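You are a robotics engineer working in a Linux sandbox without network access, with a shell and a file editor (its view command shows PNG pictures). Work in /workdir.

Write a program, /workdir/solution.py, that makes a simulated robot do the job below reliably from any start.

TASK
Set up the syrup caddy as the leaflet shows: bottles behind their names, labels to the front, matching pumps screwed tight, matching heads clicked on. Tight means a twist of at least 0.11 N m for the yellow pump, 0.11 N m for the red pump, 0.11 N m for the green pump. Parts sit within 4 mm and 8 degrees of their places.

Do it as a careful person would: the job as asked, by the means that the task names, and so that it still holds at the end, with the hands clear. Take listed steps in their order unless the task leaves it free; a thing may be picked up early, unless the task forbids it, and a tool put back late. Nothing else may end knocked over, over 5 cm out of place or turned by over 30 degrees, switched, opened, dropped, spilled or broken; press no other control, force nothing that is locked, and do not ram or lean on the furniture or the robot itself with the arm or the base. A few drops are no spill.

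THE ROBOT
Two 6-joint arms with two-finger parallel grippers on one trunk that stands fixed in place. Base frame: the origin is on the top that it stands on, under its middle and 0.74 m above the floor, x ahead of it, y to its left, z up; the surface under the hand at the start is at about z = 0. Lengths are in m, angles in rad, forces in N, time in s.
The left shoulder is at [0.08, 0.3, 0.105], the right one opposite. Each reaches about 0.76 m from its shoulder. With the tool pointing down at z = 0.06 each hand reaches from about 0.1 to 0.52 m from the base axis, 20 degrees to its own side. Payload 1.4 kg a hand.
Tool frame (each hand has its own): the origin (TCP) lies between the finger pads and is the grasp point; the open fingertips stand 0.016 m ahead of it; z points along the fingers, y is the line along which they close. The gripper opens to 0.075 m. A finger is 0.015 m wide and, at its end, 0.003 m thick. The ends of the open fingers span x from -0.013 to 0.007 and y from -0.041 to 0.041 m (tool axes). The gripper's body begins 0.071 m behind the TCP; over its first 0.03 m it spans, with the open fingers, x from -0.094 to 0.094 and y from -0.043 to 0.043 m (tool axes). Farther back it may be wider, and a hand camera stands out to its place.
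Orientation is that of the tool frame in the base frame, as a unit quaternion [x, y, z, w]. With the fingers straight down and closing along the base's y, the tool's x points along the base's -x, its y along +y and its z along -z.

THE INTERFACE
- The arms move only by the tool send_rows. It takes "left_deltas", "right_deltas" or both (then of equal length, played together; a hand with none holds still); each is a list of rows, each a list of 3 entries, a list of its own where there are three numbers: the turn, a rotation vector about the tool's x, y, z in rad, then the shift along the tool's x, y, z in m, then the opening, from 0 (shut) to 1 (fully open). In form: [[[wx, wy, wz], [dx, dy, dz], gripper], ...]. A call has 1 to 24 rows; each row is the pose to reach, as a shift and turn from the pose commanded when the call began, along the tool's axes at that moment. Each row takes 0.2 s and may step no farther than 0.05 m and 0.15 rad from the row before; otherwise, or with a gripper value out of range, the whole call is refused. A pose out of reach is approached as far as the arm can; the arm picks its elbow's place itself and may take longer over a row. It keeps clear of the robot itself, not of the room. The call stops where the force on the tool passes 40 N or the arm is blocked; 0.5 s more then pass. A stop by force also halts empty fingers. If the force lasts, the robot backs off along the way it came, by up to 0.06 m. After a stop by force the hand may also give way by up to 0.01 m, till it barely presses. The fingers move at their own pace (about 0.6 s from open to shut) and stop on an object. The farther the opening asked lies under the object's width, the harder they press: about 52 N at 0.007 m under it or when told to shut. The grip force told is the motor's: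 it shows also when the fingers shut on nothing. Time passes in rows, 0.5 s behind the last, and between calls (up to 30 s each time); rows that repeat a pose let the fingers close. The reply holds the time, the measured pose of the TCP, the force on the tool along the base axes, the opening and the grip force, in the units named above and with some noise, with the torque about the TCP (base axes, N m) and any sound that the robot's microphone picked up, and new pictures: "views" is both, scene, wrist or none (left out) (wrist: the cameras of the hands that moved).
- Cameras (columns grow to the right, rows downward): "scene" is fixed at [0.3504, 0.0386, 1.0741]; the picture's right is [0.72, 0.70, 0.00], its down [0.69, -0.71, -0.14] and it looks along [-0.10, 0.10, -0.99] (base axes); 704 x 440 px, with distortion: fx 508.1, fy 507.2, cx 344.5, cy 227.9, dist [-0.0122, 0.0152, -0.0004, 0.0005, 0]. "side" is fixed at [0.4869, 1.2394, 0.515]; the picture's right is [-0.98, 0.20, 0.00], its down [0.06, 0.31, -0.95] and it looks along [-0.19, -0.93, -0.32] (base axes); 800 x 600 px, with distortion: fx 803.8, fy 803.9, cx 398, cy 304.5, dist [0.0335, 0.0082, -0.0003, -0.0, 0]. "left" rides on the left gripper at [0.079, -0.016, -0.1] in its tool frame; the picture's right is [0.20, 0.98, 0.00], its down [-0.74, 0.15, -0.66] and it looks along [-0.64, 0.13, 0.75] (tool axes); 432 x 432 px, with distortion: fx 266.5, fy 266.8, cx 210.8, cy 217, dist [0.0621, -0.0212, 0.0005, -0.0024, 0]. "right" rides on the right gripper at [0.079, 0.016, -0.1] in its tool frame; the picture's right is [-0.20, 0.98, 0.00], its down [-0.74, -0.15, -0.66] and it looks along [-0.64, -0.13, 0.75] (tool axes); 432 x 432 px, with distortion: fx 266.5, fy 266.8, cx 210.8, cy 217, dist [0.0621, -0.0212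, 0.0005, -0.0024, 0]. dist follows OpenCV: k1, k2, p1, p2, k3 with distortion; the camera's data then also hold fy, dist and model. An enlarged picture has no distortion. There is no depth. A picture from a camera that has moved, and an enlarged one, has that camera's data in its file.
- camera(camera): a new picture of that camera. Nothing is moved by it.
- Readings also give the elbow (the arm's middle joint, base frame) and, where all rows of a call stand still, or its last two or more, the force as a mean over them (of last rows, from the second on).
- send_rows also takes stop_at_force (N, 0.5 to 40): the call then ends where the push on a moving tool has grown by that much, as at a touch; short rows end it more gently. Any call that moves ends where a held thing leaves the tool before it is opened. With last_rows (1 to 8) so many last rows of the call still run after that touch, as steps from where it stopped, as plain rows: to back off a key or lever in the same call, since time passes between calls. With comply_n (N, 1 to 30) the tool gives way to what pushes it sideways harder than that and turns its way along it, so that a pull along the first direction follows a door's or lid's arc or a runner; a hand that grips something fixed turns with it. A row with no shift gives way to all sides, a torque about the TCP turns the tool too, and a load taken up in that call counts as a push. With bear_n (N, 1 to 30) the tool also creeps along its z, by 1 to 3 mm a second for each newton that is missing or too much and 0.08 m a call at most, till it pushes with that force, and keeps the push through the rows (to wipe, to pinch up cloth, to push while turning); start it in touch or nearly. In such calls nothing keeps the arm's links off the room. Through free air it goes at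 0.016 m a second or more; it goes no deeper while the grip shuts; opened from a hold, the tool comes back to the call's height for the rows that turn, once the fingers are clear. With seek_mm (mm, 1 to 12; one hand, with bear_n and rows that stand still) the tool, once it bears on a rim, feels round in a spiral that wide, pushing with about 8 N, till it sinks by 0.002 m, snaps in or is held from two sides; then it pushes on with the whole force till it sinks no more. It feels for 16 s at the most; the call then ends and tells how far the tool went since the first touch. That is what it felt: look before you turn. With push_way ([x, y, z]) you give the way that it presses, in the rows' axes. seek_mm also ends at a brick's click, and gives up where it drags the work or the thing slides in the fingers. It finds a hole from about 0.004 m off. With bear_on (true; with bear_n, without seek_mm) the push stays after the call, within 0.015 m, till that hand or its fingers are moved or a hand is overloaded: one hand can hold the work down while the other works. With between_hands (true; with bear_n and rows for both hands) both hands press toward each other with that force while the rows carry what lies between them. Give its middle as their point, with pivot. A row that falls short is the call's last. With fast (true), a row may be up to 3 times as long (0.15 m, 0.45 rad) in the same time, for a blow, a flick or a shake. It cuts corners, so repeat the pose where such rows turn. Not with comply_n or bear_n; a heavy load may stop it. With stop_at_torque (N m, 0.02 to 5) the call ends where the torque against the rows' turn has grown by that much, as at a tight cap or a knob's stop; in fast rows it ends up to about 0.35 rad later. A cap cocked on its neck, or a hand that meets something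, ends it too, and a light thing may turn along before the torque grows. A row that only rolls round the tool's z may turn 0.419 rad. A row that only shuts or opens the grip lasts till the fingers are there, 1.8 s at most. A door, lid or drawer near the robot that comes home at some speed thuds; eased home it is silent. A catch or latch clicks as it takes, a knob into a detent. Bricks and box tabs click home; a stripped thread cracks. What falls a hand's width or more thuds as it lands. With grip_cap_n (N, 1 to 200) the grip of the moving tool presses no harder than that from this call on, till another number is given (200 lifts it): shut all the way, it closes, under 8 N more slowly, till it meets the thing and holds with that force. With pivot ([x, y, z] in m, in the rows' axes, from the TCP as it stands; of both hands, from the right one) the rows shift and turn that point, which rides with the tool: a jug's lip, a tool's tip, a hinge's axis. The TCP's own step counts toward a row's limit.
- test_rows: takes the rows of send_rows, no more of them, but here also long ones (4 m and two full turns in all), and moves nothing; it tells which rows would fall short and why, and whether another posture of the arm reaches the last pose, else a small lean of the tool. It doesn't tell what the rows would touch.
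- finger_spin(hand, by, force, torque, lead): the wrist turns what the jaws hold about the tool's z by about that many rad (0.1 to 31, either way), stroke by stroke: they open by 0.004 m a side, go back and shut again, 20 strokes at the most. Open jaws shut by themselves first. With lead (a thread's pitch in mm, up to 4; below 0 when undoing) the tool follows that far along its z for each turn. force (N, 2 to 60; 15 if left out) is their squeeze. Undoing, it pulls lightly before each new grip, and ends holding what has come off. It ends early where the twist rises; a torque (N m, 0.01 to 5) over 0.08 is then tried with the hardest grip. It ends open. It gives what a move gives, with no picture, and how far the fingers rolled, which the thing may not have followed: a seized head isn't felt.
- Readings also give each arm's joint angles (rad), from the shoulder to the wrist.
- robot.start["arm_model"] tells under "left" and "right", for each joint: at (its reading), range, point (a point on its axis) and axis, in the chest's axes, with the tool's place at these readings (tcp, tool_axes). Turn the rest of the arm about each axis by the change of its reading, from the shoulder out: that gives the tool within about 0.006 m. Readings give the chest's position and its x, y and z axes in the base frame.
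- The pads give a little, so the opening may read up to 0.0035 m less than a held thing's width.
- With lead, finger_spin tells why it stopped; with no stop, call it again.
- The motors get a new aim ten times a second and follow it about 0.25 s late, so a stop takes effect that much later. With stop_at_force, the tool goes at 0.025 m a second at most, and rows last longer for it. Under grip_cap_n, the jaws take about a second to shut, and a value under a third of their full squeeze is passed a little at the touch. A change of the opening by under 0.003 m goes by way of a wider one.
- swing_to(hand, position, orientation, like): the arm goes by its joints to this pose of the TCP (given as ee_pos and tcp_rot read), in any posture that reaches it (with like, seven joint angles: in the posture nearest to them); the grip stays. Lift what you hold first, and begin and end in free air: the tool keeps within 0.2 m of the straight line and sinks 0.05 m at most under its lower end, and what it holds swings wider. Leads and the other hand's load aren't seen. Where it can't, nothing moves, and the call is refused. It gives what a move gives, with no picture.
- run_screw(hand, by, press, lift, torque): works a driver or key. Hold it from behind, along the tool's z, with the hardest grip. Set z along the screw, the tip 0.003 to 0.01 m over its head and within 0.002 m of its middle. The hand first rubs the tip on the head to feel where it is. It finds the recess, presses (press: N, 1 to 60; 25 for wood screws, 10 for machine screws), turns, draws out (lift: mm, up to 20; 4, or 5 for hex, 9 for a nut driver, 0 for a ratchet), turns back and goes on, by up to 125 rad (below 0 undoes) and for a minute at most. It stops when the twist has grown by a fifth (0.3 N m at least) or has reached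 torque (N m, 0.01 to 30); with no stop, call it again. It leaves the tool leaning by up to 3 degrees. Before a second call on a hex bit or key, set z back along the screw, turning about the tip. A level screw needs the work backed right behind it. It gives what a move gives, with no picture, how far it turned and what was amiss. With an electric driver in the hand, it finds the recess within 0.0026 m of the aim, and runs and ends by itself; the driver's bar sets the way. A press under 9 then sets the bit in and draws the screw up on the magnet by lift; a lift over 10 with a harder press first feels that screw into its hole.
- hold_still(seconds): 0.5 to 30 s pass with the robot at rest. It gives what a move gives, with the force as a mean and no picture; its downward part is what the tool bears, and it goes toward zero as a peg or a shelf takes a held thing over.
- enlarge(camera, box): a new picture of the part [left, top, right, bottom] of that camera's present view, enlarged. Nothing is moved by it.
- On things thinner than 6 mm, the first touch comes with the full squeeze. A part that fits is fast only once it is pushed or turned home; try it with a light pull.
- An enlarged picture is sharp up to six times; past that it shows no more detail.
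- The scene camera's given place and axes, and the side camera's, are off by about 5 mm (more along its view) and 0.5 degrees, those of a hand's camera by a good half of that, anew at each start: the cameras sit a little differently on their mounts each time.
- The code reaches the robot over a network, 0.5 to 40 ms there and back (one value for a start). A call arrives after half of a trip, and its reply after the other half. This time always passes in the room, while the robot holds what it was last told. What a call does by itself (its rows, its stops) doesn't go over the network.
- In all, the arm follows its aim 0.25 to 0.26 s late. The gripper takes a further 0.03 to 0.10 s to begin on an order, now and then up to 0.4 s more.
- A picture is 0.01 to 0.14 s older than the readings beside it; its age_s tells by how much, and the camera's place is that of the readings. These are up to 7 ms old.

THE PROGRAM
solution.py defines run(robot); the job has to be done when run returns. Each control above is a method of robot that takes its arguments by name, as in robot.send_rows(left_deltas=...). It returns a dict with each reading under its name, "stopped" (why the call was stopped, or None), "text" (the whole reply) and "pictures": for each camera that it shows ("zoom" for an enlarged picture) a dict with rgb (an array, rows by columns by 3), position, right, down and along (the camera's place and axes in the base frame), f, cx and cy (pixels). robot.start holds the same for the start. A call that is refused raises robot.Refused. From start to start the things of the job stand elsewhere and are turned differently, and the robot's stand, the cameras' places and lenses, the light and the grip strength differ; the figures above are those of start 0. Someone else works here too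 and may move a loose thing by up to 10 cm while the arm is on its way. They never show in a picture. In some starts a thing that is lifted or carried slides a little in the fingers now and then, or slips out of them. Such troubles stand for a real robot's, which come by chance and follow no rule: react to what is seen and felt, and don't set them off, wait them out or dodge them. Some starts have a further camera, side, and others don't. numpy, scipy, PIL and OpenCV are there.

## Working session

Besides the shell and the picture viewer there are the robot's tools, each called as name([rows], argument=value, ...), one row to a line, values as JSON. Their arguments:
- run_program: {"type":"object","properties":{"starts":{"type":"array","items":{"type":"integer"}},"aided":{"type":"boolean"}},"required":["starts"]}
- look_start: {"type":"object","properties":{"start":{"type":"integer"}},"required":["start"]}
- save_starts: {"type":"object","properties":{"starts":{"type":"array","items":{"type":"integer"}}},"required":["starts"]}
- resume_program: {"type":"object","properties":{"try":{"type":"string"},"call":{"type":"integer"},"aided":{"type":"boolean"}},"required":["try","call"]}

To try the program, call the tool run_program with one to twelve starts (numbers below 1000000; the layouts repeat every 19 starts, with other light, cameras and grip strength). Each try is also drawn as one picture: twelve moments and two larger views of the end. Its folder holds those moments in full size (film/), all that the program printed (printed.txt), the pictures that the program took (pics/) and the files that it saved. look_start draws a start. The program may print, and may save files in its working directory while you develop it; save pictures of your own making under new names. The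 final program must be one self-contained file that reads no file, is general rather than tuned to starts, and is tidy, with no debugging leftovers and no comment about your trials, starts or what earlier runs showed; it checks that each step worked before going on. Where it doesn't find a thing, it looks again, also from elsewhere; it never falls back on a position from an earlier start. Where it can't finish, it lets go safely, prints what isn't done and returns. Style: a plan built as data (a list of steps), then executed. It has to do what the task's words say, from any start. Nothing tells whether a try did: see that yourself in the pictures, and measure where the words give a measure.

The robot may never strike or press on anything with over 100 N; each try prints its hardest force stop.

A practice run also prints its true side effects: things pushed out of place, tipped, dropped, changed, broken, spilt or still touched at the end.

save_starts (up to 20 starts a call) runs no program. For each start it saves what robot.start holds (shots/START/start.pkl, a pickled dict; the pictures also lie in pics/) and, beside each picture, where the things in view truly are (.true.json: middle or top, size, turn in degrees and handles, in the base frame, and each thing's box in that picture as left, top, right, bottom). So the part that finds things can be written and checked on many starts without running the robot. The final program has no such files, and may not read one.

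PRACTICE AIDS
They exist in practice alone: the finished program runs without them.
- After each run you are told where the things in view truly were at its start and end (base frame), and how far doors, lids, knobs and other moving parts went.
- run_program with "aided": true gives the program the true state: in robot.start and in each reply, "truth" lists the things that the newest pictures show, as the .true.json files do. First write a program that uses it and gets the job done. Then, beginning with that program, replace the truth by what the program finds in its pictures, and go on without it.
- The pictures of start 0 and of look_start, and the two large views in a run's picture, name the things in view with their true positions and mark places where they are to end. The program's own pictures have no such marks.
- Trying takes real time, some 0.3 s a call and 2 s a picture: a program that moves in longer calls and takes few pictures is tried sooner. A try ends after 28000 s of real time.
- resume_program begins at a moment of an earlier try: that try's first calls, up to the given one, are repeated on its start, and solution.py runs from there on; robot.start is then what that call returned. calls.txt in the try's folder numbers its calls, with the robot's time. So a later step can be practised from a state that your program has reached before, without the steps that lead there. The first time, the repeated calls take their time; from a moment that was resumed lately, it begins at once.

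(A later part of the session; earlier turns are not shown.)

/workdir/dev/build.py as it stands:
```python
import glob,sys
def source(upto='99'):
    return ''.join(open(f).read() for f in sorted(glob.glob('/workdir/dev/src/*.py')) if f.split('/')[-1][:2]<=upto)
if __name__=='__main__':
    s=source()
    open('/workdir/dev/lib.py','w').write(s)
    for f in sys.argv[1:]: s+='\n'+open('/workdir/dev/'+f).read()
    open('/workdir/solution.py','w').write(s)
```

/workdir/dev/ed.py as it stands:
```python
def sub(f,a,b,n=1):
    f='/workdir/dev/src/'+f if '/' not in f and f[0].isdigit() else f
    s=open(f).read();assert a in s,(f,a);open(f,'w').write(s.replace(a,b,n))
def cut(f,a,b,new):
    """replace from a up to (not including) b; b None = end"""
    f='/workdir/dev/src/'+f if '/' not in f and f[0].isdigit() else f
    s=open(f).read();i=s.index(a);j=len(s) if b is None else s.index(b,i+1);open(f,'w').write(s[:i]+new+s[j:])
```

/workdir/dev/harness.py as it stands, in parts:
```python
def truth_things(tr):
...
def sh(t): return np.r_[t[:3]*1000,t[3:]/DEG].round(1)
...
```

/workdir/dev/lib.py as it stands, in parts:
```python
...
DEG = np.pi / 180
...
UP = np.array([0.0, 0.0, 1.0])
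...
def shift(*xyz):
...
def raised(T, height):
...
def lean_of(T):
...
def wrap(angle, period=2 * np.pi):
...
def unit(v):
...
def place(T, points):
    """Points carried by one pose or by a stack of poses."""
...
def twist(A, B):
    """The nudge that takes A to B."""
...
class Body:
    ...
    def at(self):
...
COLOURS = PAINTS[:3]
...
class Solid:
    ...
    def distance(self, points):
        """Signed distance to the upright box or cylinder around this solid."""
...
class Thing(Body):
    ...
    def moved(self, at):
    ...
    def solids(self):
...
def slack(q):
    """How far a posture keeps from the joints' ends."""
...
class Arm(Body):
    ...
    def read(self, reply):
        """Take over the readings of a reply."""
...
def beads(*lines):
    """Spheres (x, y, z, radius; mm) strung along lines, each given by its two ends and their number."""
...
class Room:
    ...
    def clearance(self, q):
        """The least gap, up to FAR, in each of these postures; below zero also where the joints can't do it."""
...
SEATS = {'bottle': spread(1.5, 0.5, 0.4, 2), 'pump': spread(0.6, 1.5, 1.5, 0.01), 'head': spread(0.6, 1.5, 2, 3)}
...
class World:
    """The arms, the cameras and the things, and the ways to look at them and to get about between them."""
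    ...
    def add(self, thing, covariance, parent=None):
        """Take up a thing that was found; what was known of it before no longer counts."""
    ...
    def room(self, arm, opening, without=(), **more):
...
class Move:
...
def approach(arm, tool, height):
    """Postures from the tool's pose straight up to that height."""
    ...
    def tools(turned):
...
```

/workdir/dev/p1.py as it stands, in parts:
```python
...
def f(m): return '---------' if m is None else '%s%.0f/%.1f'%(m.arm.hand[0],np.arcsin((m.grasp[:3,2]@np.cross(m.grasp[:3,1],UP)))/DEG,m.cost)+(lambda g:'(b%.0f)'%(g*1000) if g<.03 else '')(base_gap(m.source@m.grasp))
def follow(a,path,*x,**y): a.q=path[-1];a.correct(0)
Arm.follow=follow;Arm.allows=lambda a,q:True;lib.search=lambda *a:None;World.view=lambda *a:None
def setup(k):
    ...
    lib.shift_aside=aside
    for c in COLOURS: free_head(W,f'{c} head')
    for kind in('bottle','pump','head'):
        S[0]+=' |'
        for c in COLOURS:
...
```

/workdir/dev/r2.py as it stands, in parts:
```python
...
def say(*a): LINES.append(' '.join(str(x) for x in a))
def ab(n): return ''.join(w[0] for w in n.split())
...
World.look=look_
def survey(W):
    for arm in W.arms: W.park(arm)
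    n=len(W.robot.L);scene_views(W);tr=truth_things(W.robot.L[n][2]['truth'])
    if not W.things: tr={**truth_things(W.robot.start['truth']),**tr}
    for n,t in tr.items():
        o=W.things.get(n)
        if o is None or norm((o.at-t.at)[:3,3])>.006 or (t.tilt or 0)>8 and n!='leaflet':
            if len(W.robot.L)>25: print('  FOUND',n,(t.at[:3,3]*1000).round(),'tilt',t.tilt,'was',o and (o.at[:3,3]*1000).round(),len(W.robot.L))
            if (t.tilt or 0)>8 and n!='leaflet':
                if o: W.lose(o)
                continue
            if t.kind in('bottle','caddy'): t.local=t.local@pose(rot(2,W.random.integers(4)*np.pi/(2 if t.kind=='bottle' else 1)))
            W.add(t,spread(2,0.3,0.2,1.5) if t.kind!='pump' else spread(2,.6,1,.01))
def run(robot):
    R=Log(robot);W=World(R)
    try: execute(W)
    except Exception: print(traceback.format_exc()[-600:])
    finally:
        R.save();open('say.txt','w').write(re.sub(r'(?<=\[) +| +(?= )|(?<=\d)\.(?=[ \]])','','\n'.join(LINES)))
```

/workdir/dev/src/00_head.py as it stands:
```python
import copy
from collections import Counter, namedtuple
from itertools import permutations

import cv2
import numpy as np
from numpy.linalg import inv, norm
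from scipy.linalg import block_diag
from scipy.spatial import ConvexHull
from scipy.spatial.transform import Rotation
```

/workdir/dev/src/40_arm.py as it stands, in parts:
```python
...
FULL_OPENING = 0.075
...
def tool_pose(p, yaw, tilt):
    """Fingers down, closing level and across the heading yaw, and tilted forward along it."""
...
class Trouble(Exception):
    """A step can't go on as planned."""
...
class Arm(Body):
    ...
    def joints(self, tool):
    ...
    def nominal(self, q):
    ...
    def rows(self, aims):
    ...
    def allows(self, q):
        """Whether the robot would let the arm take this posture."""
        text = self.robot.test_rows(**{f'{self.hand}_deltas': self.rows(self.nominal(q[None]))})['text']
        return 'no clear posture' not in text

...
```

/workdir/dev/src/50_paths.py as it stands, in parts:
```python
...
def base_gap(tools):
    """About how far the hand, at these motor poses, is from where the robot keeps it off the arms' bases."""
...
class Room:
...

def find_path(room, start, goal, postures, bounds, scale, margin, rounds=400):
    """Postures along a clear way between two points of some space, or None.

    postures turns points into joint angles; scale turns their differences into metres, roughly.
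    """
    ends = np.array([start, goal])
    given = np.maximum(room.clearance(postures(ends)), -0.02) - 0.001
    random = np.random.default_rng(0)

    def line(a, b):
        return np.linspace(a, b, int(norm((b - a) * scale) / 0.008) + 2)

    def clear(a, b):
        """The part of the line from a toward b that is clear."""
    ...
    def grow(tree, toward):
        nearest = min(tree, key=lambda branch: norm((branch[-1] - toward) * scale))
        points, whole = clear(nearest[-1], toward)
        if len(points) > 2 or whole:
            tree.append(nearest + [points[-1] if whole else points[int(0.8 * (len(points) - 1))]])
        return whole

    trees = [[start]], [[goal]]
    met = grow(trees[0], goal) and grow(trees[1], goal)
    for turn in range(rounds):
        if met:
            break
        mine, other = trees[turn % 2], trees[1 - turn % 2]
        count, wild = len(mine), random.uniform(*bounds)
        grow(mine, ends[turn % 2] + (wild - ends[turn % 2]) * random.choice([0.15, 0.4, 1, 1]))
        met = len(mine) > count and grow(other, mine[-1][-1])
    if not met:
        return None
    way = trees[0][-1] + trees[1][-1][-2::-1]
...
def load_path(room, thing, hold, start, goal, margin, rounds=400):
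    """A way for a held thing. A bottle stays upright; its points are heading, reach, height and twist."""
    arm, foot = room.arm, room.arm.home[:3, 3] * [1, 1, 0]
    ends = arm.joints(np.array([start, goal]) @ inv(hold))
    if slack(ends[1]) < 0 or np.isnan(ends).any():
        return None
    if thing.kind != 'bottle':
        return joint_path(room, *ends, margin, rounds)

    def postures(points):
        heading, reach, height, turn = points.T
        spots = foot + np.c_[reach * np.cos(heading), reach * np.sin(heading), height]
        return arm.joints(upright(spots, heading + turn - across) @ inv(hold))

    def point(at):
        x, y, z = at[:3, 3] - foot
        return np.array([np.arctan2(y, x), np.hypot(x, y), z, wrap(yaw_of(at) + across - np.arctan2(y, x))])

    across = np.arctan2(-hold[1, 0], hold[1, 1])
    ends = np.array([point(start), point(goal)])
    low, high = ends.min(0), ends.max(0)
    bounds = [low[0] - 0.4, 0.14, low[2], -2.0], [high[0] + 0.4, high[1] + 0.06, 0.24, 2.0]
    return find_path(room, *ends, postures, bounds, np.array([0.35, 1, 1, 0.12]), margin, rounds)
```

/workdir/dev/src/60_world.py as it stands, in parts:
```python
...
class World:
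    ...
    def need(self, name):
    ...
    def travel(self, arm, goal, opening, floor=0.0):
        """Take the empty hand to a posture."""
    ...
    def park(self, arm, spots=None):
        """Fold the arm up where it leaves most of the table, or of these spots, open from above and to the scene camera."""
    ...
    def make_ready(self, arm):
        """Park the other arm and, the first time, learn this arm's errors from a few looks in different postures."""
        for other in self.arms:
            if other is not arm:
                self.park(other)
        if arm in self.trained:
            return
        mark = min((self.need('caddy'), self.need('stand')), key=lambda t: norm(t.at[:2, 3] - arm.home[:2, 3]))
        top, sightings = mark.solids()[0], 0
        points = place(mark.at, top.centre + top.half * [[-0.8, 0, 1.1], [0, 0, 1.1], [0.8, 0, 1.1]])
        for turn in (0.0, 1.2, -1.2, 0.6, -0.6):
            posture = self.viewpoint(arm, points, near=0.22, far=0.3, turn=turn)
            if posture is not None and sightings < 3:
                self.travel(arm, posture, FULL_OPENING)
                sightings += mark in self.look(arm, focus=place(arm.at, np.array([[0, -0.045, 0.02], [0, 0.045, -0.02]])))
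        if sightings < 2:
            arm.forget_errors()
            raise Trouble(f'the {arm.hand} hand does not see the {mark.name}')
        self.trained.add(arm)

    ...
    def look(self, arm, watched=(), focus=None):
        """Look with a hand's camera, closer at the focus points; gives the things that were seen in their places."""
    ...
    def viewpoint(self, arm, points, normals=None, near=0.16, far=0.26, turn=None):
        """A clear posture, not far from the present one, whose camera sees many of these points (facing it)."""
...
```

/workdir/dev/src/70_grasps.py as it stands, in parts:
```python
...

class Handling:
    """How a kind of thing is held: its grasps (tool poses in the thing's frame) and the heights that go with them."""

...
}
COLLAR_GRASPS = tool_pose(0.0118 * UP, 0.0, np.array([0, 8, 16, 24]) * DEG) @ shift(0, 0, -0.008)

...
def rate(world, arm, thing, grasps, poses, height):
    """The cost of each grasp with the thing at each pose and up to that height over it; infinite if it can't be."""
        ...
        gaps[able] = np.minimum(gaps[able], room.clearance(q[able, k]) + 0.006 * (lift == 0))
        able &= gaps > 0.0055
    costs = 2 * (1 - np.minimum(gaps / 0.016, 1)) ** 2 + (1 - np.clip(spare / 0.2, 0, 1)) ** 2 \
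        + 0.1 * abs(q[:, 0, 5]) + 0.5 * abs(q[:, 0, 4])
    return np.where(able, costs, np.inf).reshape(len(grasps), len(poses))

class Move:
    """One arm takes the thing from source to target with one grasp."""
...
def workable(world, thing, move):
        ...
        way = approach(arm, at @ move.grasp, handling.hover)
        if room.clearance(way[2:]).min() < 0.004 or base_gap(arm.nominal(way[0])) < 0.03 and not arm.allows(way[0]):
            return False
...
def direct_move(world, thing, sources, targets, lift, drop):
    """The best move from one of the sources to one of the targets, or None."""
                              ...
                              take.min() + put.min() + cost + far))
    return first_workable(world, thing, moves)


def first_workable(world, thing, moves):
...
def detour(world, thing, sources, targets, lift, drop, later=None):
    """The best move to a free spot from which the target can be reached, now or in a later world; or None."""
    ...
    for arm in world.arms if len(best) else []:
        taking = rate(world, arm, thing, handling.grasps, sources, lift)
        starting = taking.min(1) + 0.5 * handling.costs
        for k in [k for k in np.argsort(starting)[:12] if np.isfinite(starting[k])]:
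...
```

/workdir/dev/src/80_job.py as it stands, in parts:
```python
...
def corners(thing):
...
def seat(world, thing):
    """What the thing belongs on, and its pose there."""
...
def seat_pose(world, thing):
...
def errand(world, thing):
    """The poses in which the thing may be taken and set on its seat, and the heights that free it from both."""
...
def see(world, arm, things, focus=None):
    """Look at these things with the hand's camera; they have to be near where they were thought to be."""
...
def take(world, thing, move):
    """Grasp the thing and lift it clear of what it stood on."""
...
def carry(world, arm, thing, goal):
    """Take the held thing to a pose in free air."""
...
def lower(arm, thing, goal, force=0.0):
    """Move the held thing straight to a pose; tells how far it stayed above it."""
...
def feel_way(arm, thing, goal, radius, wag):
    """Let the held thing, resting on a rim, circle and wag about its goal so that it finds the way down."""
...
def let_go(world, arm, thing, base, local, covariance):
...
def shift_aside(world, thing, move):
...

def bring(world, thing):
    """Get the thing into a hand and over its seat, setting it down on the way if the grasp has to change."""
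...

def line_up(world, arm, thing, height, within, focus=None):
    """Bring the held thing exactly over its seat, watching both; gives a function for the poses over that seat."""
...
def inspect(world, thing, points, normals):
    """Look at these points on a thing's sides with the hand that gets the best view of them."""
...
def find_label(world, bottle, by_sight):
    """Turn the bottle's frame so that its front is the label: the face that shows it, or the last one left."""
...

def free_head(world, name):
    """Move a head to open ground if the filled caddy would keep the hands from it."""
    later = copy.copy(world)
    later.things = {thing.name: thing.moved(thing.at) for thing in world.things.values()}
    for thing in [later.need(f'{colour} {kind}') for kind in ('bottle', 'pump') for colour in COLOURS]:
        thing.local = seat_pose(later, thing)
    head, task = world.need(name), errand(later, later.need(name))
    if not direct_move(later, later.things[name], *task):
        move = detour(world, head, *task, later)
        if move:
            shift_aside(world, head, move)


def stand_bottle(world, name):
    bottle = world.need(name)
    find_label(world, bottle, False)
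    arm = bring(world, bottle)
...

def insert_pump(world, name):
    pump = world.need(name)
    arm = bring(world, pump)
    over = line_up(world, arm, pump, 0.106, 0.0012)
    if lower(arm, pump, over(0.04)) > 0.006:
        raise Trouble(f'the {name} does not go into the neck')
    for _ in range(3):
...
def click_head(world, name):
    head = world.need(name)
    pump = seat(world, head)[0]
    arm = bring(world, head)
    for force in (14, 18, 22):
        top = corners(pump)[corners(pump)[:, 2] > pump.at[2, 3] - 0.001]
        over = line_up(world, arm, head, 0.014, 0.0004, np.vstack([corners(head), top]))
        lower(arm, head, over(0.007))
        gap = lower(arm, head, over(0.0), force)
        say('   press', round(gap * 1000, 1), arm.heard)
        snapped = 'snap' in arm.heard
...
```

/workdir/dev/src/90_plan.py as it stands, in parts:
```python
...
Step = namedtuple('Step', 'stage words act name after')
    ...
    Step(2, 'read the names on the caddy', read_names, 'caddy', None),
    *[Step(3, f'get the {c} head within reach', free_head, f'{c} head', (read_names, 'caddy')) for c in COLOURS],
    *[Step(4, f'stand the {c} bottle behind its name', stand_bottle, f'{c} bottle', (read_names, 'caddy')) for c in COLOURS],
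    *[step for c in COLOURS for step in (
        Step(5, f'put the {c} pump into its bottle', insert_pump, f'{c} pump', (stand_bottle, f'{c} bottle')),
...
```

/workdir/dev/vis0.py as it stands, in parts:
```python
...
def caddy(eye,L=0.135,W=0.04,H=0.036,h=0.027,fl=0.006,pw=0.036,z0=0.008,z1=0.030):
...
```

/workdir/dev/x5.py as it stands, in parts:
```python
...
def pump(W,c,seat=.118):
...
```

```bash
cd /workdir/dev; cat > e.py <<'E'
from ed import *
sub('00_head.py',"from itertools import permutations","from itertools import islice, permutations, product")
# path hints
sub('50_paths.py',"def find_path(room, start, goal, postures, bounds, scale, margin, rounds=400):","def find_path(room, start, goal, postures, bounds, scale, margin, rounds, rises=()):")
sub('50_paths.py',"""    postures turns points into joint angles; scale turns their differences into metres, roughly.
""","""    postures turns points into joint angles; scale turns their differences into metres, roughly.
    Where the straight way is blocked, each of the rises is tried at both ends, and then random ways.
""")
sub('50_paths.py',"""    for turn in range(rounds):
""","""    for rise in rises:
        met = met or grow(trees[0], start + rise) and grow(trees[1], goal + rise) and grow(trees[0], goal + rise)
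    for turn in range(rounds):
""")
sub('50_paths.py',"""    return find_path(room, *ends, postures, bounds, np.array([0.35, 1, 1, 0.12]), margin, rounds)""",
"""    rises = np.outer([0.03, 0.1, 0.14, 0.17], [0, 0, 1, 0])
    return find_path(room, *ends, postures, bounds, np.array([0.35, 1, 1, 0.12]), margin, rounds, rises)""")
# oracle
sub('40_arm.py','''        text = self.robot.test_rows(**{f'{self.hand}_deltas': self.rows(self.nominal(q[None]))})['text']
        return 'no clear posture' not in text''','''        aims = self.nominal(q[None])
        return base_gap(aims[0]) > 0.03 or 'no clear posture' not in self.robot.test_rows(**{f'{self.hand}_deltas': self.rows(aims)})['text']''')
sub('70_grasps.py',"or base_gap(arm.nominal(way[0])) < 0.03 and not arm.allows(way[0]):","or not arm.allows(way[0]):")
cut('70_grasps.py',"class Handling:","COLLAR_GRASPS",'''def grasp_set(yaws, tilts, height, depth):
    """Tool poses in a thing's frame that hold it at that height, so far beyond the TCP, and what each costs."""
    yaws, tilts = (np.ravel(grid) * DEG for grid in np.meshgrid(yaws, tilts))
    return tool_pose(height * UP, yaws, tilts) @ shift(0, 0, -depth), 0.6 * abs(tilts) + 0.8 * abs(wrap(yaws, np.pi / 2))


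class Handling:
    """How a kind of thing is held: its grasps, further ones to get it out of a corner, and the heights that go with them."""

    def __init__(self, usual, cramped, width, opening, hover, lift, drop):
        self.grasps, self.costs = usual
        self.any_grasps, self.any_costs = np.vstack([usual[0], cramped[0]]), np.r_[usual[1], cramped[1] + 1.5]
        self.width, self.opening, self.hover, self.lift, self.drop = width, opening, hover, lift, drop


HANDLING = {
    'bottle': Handling(grasp_set(range(0, 360, 90), range(-20, 41, 10), 0.078, 0.0),
                       grasp_set(range(0, 360, 90), range(-35, 61, 5), 0.078, 0.006),
                       width=0.05, opening=0.068, hover=0.075, lift=0.015, drop=0.04),
    'pump': Handling(grasp_set([0], range(10, 51, 5), 0.0135, 0.008), grasp_set([0], [0, 55], 0.0135, 0.008),
                     width=0.0346, opening=0.052, hover=0.04, lift=0.104, drop=0.112),
    'head': Handling(grasp_set([55, 66, 78, 90, 102, 114, 125, -108, -90, -72], [-35, -25, -15, -7, 0, 8, 14, 20, 30, 40], 0.0125, 0.008),
                     grasp_set(np.r_[48:133:6, -132:-47:6], range(-38, 49, 3), 0.0125, 0.0135),
                     width=0.024, opening=0.044, hover=0.04, lift=0.015, drop=0.018),
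}
''')
sub('70_grasps.py',"COLLAR_GRASPS = tool_pose(0.0118 * UP, 0.0, np.array([0, 8, 16, 24]) * DEG) @ shift(0, 0, -0.008)","COLLAR_GRASPS = grasp_set([0], [0, 8, 16, 24], 0.0118, 0.008)[0]")
cut('70_grasps.py',"        taking = rate(world, arm, thing, handling.grasps, sources, lift)\n        starting","    return first_workable(world, thing, moves)\n",
'''        taking = rate(world, arm, thing, handling.any_grasps, sources, lift)
        starting, taken = taking.min(1) + 0.5 * handling.any_costs, sources[taking.argmin(1)]
        ranked = np.argsort(starting)[:min(60, np.isfinite(starting).sum())]
        for k in islice((k for k in ranked if arm.allows(arm.joints(taken[k] @ handling.any_grasps[k]))), 12):
            costs = starting[k] + rate(world, arm, thing, handling.any_grasps[[k]], poses[best], handling.lift)[0] + onward[best]
            moves.append(Move(arm, handling.any_grasps[k], taken[k], poses[best[costs.argmin()]], lift, handling.lift, costs.min()))
''')
# make_ready
cut('60_world.py',"        mark = min((self.need('caddy')","        if sightings < 2:",'''        marks = sorted((self.need('caddy'), self.need('stand')), key=lambda mark: norm(mark.at[:2, 3] - arm.home[:2, 3]))
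        sightings = looks = 0
        for near, mark, turn in product((0.22, 0.3), marks, (0.0, 1.2, -1.2, 0.6, -0.6)):
            top = mark.solids()[0]
            points = place(mark.at, top.centre + top.half * [[-0.8, 0, 1.1], [0, 0, 1.1], [0.8, 0, 1.1]])
            posture = self.viewpoint(arm, points, near=near, far=near + 0.08, turn=turn) if sightings < 3 and looks < 6 else None
            if posture is not None:
                self.travel(arm, posture, FULL_OPENING)
                sightings += mark in self.look(arm, focus=place(arm.at, np.array([[0, -0.045, 0.02], [0, 0.045, -0.02]])))
                looks += 1
''')
sub('60_world.py',"hand does not see the {mark.name}')","hand does not find its bearings')")
# bring
cut('80_job.py',"def bring(world, thing):","def line_up",'''def choose(world, find_move):
    """A move from that function, found with the arms out of each other's way and with its arm's errors known."""
    move = find_move()
    if not move and not all(arm.parked for arm in world.arms):
        for arm in world.arms:
            world.park(arm)
        move = find_move()
    while move and move.arm not in world.trained:
        world.make_ready(move.arm)
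        move = choose(world, find_move)
    return move


def bring(world, thing):
    """Get the thing into a hand and over its seat, setting it down on the way if the grasp has to change."""
    for _ in range(3):
        move = choose(world, lambda: direct_move(world, thing, *errand(world, thing)))
        if move:
            take(world, thing, move)
            carry(world, move.arm, thing, raised(move.target, move.drop))
            return move.arm
        move = choose(world, lambda: detour(world, thing, *errand(world, thing)))
        if not move:
            break
        shift_aside(world, thing, move)
    raise Trouble(f'no hand can take the {thing.name} to its place')


''')
cut('80_job.py',"def free_head(world, name):","def stand_bottle",'''def free_head(world, name):
    """Move a head to open ground if the filled caddy would keep the hands from it."""
    def way_out():
        later = copy.copy(world)
        later.things = {thing.name: thing.moved(thing.at) for thing in world.things.values()}
        for thing in [later.need(f'{colour} {kind}') for kind in ('bottle', 'pump') for colour in COLOURS]:
            thing.local = seat_pose(later, thing)
        task = errand(later, later.need(name))
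        return 'clear' if direct_move(later, later.things[name], *task) else detour(world, world.things[name], *task, later)

    move = choose(world, way_out)
    if move:
        shift_aside(world, world.things[name], move)


''')
E
python3 e.py; grep -n "def way_out" -A 12 src/80_job.py | head -3
```

```text
271:    def way_out():
272-        later = copy.copy(world)
273-        later.things = {thing.name: thing.moved(thing.at) for thing in world.things.values()}
```

```bash
cd /workdir/dev; cat > e.py <<'E'
from ed import *
cut('80_job.py',"def free_head(world, name):","def stand_bottle",'''def filled(world):
    """The world as it will be with the bottles and pumps in the caddy."""
    later = copy.copy(world)
    later.things = {thing.name: thing.moved(thing.at) for thing in world.things.values()}
    for thing in [later.need(f'{colour} {kind}') for kind in ('bottle', 'pump') for colour in COLOURS]:
        thing.local = seat_pose(later, thing)
    return later


def free_head(world, name):
    """Move a head to open ground if the filled caddy would keep the hands from it."""
    head, later = world.need(name), filled(world)
    if not direct_move(later, later.things[name], *errand(later, head)):
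        move = choose(world, lambda: detour(world, head, *errand(filled(world), head), filled(world)))
        if not move:
            raise Trouble(f'no hand can take the {name}')
        shift_aside(world, head, move)


''')
cut('80_job.py',"def stand_bottle","def insert_pump",'''def seated(world, thing, within=0.004):
    base, local = seat(world, thing)
    miss = twist(local, thing.local)
    return thing.parent is base and norm(miss[:3]) < within and norm(miss[3:5]) < 7 * DEG and (abs(miss[5]) < 7 * DEG or thing.kind == 'pump')


def check_seated(world, thing):
    if not seated(world, thing):
        raise Trouble(f'the {thing.name} does not sit right')


def stand_bottle(world, name):
    bottle = world.need(name)
    find_label(world, bottle, False)
    if not seated(world, bottle):
        arm = bring(world, bottle)
        for _ in range(3):
            over = line_up(world, arm, bottle, 0.034, 0.0006, corners(bottle))
            entered = lower(arm, bottle, over(0.018)) < 0.005 or feel_way(arm, bottle, over(0.021), 0.004, 5 * DEG) < 0.0035
            if entered and lower(arm, bottle, over(-0.002)) < 0.007:
                break
            lower(arm, bottle, over(0.038))
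        else:
            raise Trouble(f'the {name} does not go into its pocket')
        let_go(world, arm, bottle, *seat(world, bottle), SEATS['bottle'])
        see(world, arm, [bottle])
    find_label(world, bottle, True)
    check_seated(world, bottle)


''')
sub('80_job.py',"""    pump = world.need(name)
    arm = bring(world, pump)
""","""    pump = world.need(name)
    if pump.parent is seat(world, pump)[0]:
        return
    arm = bring(world, pump)
""")
sub('80_job.py',"""    pump = seat(world, head)[0]
    arm = bring(world, head)
""","""    pump = seat(world, head)[0]
    if head.parent is pump:
        around = place(head.at, np.array([[0.013, 0, 0], [0, 0.013, 0], [-0.013, 0, 0], [0, -0.013, 0]]))
        inspect(world, head, around, unit(around - head.at[:3, 3]))
        if seated(world, head, 0.0018):
            return
    arm = bring(world, head)
""")
open('src/80_job.py','a').write('''

def check_caddy(world, _):
    """Look the finished caddy over from above; what has come loose is taken off the list of things done."""
    survey(world)
    for colour in COLOURS:
        for kind in ('bottle', 'pump', 'head'):
            world.need(f'{colour} {kind}')
''')
sub('90_plan.py',"for c in COLOURS],\n]","for c in COLOURS],\n    Step(7, 'look the caddy over', check_caddy, None, None),\n]")
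s=open('r2.py').read();i=s.index('def survey');j=s.index('def run')
open('r2.py','w').write(s[:i]+s[j:])
sub('p1.py',"Arm.follow=follow;","Arm.follow=follow;World.make_ready=lambda W,a:W.trained.add(a);")
sub('p1.py',"for c in COLOURS: free_head(W,f'{c} head')","""for c in COLOURS:
        try: free_head(W,f'{c} head')
        except Trouble as e: S[0]+=str(e)""")
E
python3 e.py; python3 build.py; python3 p1.py 6 15 17 3 5 16 13 9
```

```text
 6 no hand can take the yellow head | | l0/210 l0/210 l0/210 | --------- l20/1.8 l20/1.4 3s
15  [g r28/3.7(b14)] | [r r30/1.8] l0/1.5 | l0/210 l0/210 l0/210 | l40/2.3 l14/2.2 l14/1.8 5s
17  [y l-7/3.2(b13)] [r l0/2.7] | | l0/210 l0/210 l0/210 | l20/2.1 l14/1.8 l14/1.9 6s
 3  [y l-15/3.5(b11)] [g r0/2.5] | | l0/210 l0/210 l0/210 | l20/2.1 l14/1.9(b18) l14/1.5 6s
 5  [y l-23/3.7(b12)] | | l0/210 l0/210 l0/210 | l14/2.3(b17) l30/2.0 l20/2.0 5s
16  [y l-15/3.6(b13)] | | l0/210 l0/210 l0/210 | l14/2.1(b18) l40/2.2(b29) l14/1.6 4s
13  [r r-7/3.3] | | l0/210 l0/210 l0/210 | l30/2.7 l14/2.0 l30/2.6 4s
 9  | [y l0/1.8] l0/1.5 | l0/210 l0/210 l0/210 | l20/2.1 l14/1.8 l40/2.1 4s
```

```bash
cd /workdir/dev; cat > p6.py <<'E'
from p1 import *
W=setup(6);t=W.things['yellow head'];a=W.arms[1];bg0=lib.base_gap
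R=W.room(a,0.04,without=[t]);lib.base_gap=lambda T:np.ones(len(T))
for y in(-72,-66,-60,-54,-48,-42):
    s=''
    for tl in(34,37,40,43,46,49,52):
        T=t.at@tool_pose(.0125*UP,y*DEG,tl*DEG)@shift(0,0,-.0135)
        s+='  %3.0f/%3.0f/%3.0f'%(*(R.clearance(a.joints(raised(T,np.array([0,.006]))))*1e3),bg0(T)*1e3)
    print(y,s)
T=t.at@tool_pose(.0125*UP,-60*DEG,46*DEG)@shift(0,0,-.0135);P=place(T,R.beads[6][:,:3]);c=W.things['caddy']
d=c.solids()[0].distance(place(inv(c.at),P))-R.beads[6][:,3];i=d.argsort()[:3];print(R.beads[6][i]*1e3,d[i]*1e3);d=P[:,2]-R.beads[6][:,3];i=d.argsort()[:3];print(R.beads[6][i]*1e3,d[i]*1e3)
E
python3 p6.py; ls ../runs/018_start6/film ../runs/019_start38/pics | head -30
```

```text
-72     7/ 13/ -7    7/ 13/ -3    7/ 11/  0    4/  9/  4    2/  7/  8   -0/  6/ 11   -5/  1/ 14
-66     7/ 13/ -6    7/ 13/ -2    7/ 12/  2    6/ 11/  5    3/  8/  9    1/  5/ 13   -5/  1/ 16
-60     7/ 13/ -5    7/ 12/ -1    5/  8/  3    4/  6/  7    0/  4/ 10   -5/ -0/ 14   -9/ -5/ 17
-54     7/ 13/ -4    3/  8/ -0   -1/  3/  3   -3/ -0/  7   -2/ -2/ 11   -5/ -1/ 15   -9/ -5/ 18
-48     7/ 11/ -4    2/  7/ -0   -1/  3/  4   -3/ -0/  8   -2/ -2/ 11   -6/ -1/ 15   -9/ -5/ 19
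-42     7/  7/ -4    2/  7/ -0   -1/  3/  4   -3/ -1/  8   -3/ -2/ 11   -7/ -2/ 15  -11/ -7/ 19
[[  60.      0.   -110.     20.  ]
 [  85.27   17.58 -106.05   24.  ]
 [  -1.    -28.    -32.      8.  ]] [0.03 4.14 4.79]
[[   5.     21.5    14.5     1.5 ]
 [   5.    -21.5    14.5     1.5 ]
 [  85.27   17.58 -106.05   24.  ]] [ 6.71  6.71 10.21]
../runs/018_start6/film:
00_0s.png
01_44s.png
02_81s.png
03_117s.png
04_168s.png
05_240s.png
06_377s.png
07_518s.png
08_645s.png
09_747s.png
10_860s.png
11_909s.png

../runs/019_start38/pics:
000_left.json
000_left.png
000_right.json
000_right.png
000_scene.json
000_scene.png
000_side.json
000_side.png
007_scene.json
007_scene.png
008_zoom.json
008_zoom.png
009_zoom.json
009_zoom.png
010_zoom.json
```

```bash
cd /workdir/dev; cat > p6.py <<'E'
from p1 import *
W=setup(6);t=W.things['yellow head'];a=W.arms[1];H=HANDLING['head']
c=rate(W,a,t,H.any_grasps,t.at[None],.015)[:,0];print(np.isfinite(c).sum())
for k in np.flatnonzero(np.isfinite(c)): g=H.any_grasps[k];print(k,np.arctan2(-g[0,1],g[1,1])/DEG,lean_of(-g)/DEG,c[k])
_w=lib.workable
def w(W,t,m):
    arm,h,hold=m.arm,HANDLING[t.kind],inv(m.grasp);room=W.room(arm,h.opening,without=[t])
    print('  ',f(m),[(room.clearance(approach(arm,at@m.grasp,h.hover))*1e3).round() for at in(m.source,m.target)],m.target[:3,3],r:=_w(W,t,m));return r
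lib.workable=w
print(f(detour(W,t,*errand(filled(W),t),filled(W))))
E
python3 p6.py
```

```text
4
936 -66.0 43.0 1.0664156206122142
937 -59.99999999999999 43.0 1.212070233655058
965 -72.0 46.0 0.9749474771221384
966 -66.0 46.0 0.8240455614132908
   r46/4.8(b9) [array([ 3.,  6.,  9., 11., 11., 12., 13., 14., 15., 16., 17., 18.]), array([  7.,  10.,  14.,  18.,  21.,  25.,  19.,  12.,   6.,   0.,  -5., -10.])] [ 0.11 -0.07  0.  ] False
   r46/4.8(b8) [array([ 2.,  5.,  7.,  9., 10., 10., 11., 12., 13., 14., 16., 17.]), array([ 7., 10., 14., 18., 21., 25., 27., 21., 15., 10.,  5., -0.])] [ 0.11 -0.07  0.  ] False
   r43/5.0(b5) [array([ 5.,  6.,  6.,  7.,  8.,  9., 10., 11., 12., 13., 14., 15.]), array([  7.,  10.,  14.,  18.,  21.,  15.,   9.,   3.,  -2.,  -7., -12., -15.])] [ 0.11 -0.07  0.  ] False
   r43/5.2(b7) [array([ 4.,  5.,  6.,  8.,  9., 10., 11., 12., 13., 14., 15., 16.]), array([  7.,  10.,  14.,  18.,  21.,  17.,  11.,   5.,  -0.,  -5.,  -9., -13.])] [ 0.11 -0.07  0.  ] False
---------
```

```bash
cd /workdir/dev; cat > e.py <<'E'
from ed import *
sub('70_grasps.py',"""        able &= gaps > 0.0055
""","""        able &= gaps > 0.0055
    above = arm.joints(raised(tools[able], HANDLING[thing.kind].hover))
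    able[able] = (slack(above) <= 0) | (room.clearance(above) > 0.0055)
""")
E
python3 e.py; python3 build.py; python3 p6.py | cut -c1-20,170-; (python3 p1.py 0 1 2 3 4 5 6 7 8 9 > /tmp/a.txt &);  python3 p1.py 10 11 12 13 14 15 16 17 18; sleep 8; cat /tmp/a.txt
```

```text
4
936 -66.0 43.0 1.066
937 -59.999999999999
965 -72.0 46.0 0.974
966 -66.0 46.0 0.824
   r46/5.0(b9) [arra.  ] True
r46/5.0(b9)
10  | | l0/210 l0/210 l0/210 | l40/3.1 l20/1.9 l40/2.8 2s
11  | | l0/210 l0/210 l0/210 | l20/2.1 l14/1.8 l14/1.7 3s
12  | | l0/210 l0/210 l0/210 | l14/2.1 l14/2.2 l40/2.5 2s
13  [r r-7/3.3] | | l0/210 l0/210 l0/210 | l30/2.7 l14/2.0 l30/2.6 5s
14  | | l8/195 l0/210 l0/210 | l20/2.8 l14/2.1 l14/2.5 3s
15  [g r28/3.7(b14)] | [r r30/1.8] l0/1.5 | l0/210 l0/210 l0/210 | l40/2.3 l14/2.2 l14/1.8 6s
16  [y l-15/3.6(b13)] | | l0/210 l0/210 l0/210 | l14/2.1(b18) l40/2.2(b29) l14/1.6 4s
17  [y l-7/3.2(b13)] [r l0/2.7] | | l0/210 l0/210 l0/210 | l20/2.1 l14/1.8 l14/1.9 8s
18  | | l0/210 l0/210 l0/210 | l40/3.0 l40/2.8(b20) l40/2.7 2s
 0  [y l0/2.6] | | l0/210 l0/210 l0/210 | l14/1.9 l40/2.7 l14/1.9(b29) 6s
 1  | | r0/210 r0/210 r0/210 | r30/2.4 r14/2.0 r14/2.2 2s
 2  [r r0/2.6] | | l0/210 l0/210 l0/210 | l20/2.2 l14/1.8 l14/2.4 7s
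 3  [y l-15/3.5(b11)] [g r0/2.5] | | l0/210 l0/210 l0/210 | l20/2.1 l14/1.9(b18) l14/1.5 8s
 4  | | l0/210 l0/210 l0/210 | l14/2.3(b12) l14/2.0 l14/2.2 2s
 5  [y l-23/3.7(b12)] | | l0/210 l0/210 l0/210 | l14/2.3(b17) l30/2.0 l20/2.0 5s
 6  [y r46/5.0(b9)] | | l0/210 l0/210 l0/210 | l20/2.0 l14/1.8 l20/1.4 4s
 7  | | l0/210 l0/210 l0/210 | l40/3.5 l30/2.3 l14/2.1 2s
 8  [y l0/2.9] [r l0/3.1] | | l0/210 l0/210 l0/210 | l14/1.9 l20/1.9 l40/2.3(b17) 4s
```

```bash
cd /workdir/dev; python3 - <<'E'
s=open('r2.py').read()
s=s.replace("""    finally:
""","""    finally:
        tr=truth_things(robot.camera(camera='scene').get('truth') or [])
        if 'caddy' in tr:
            c=inv(tr['caddy'].at);say('END',' '.join('%s%s'%(ab(n),sh(twist(np.eye(4),c@t.at))[[0,1,2,5]]) for n,t in tr.items() if t.colour))
""")
open('r2.py','w').write(s)
E
python3 build.py log.py harness.py r2.py
```

```text
(no output)
```

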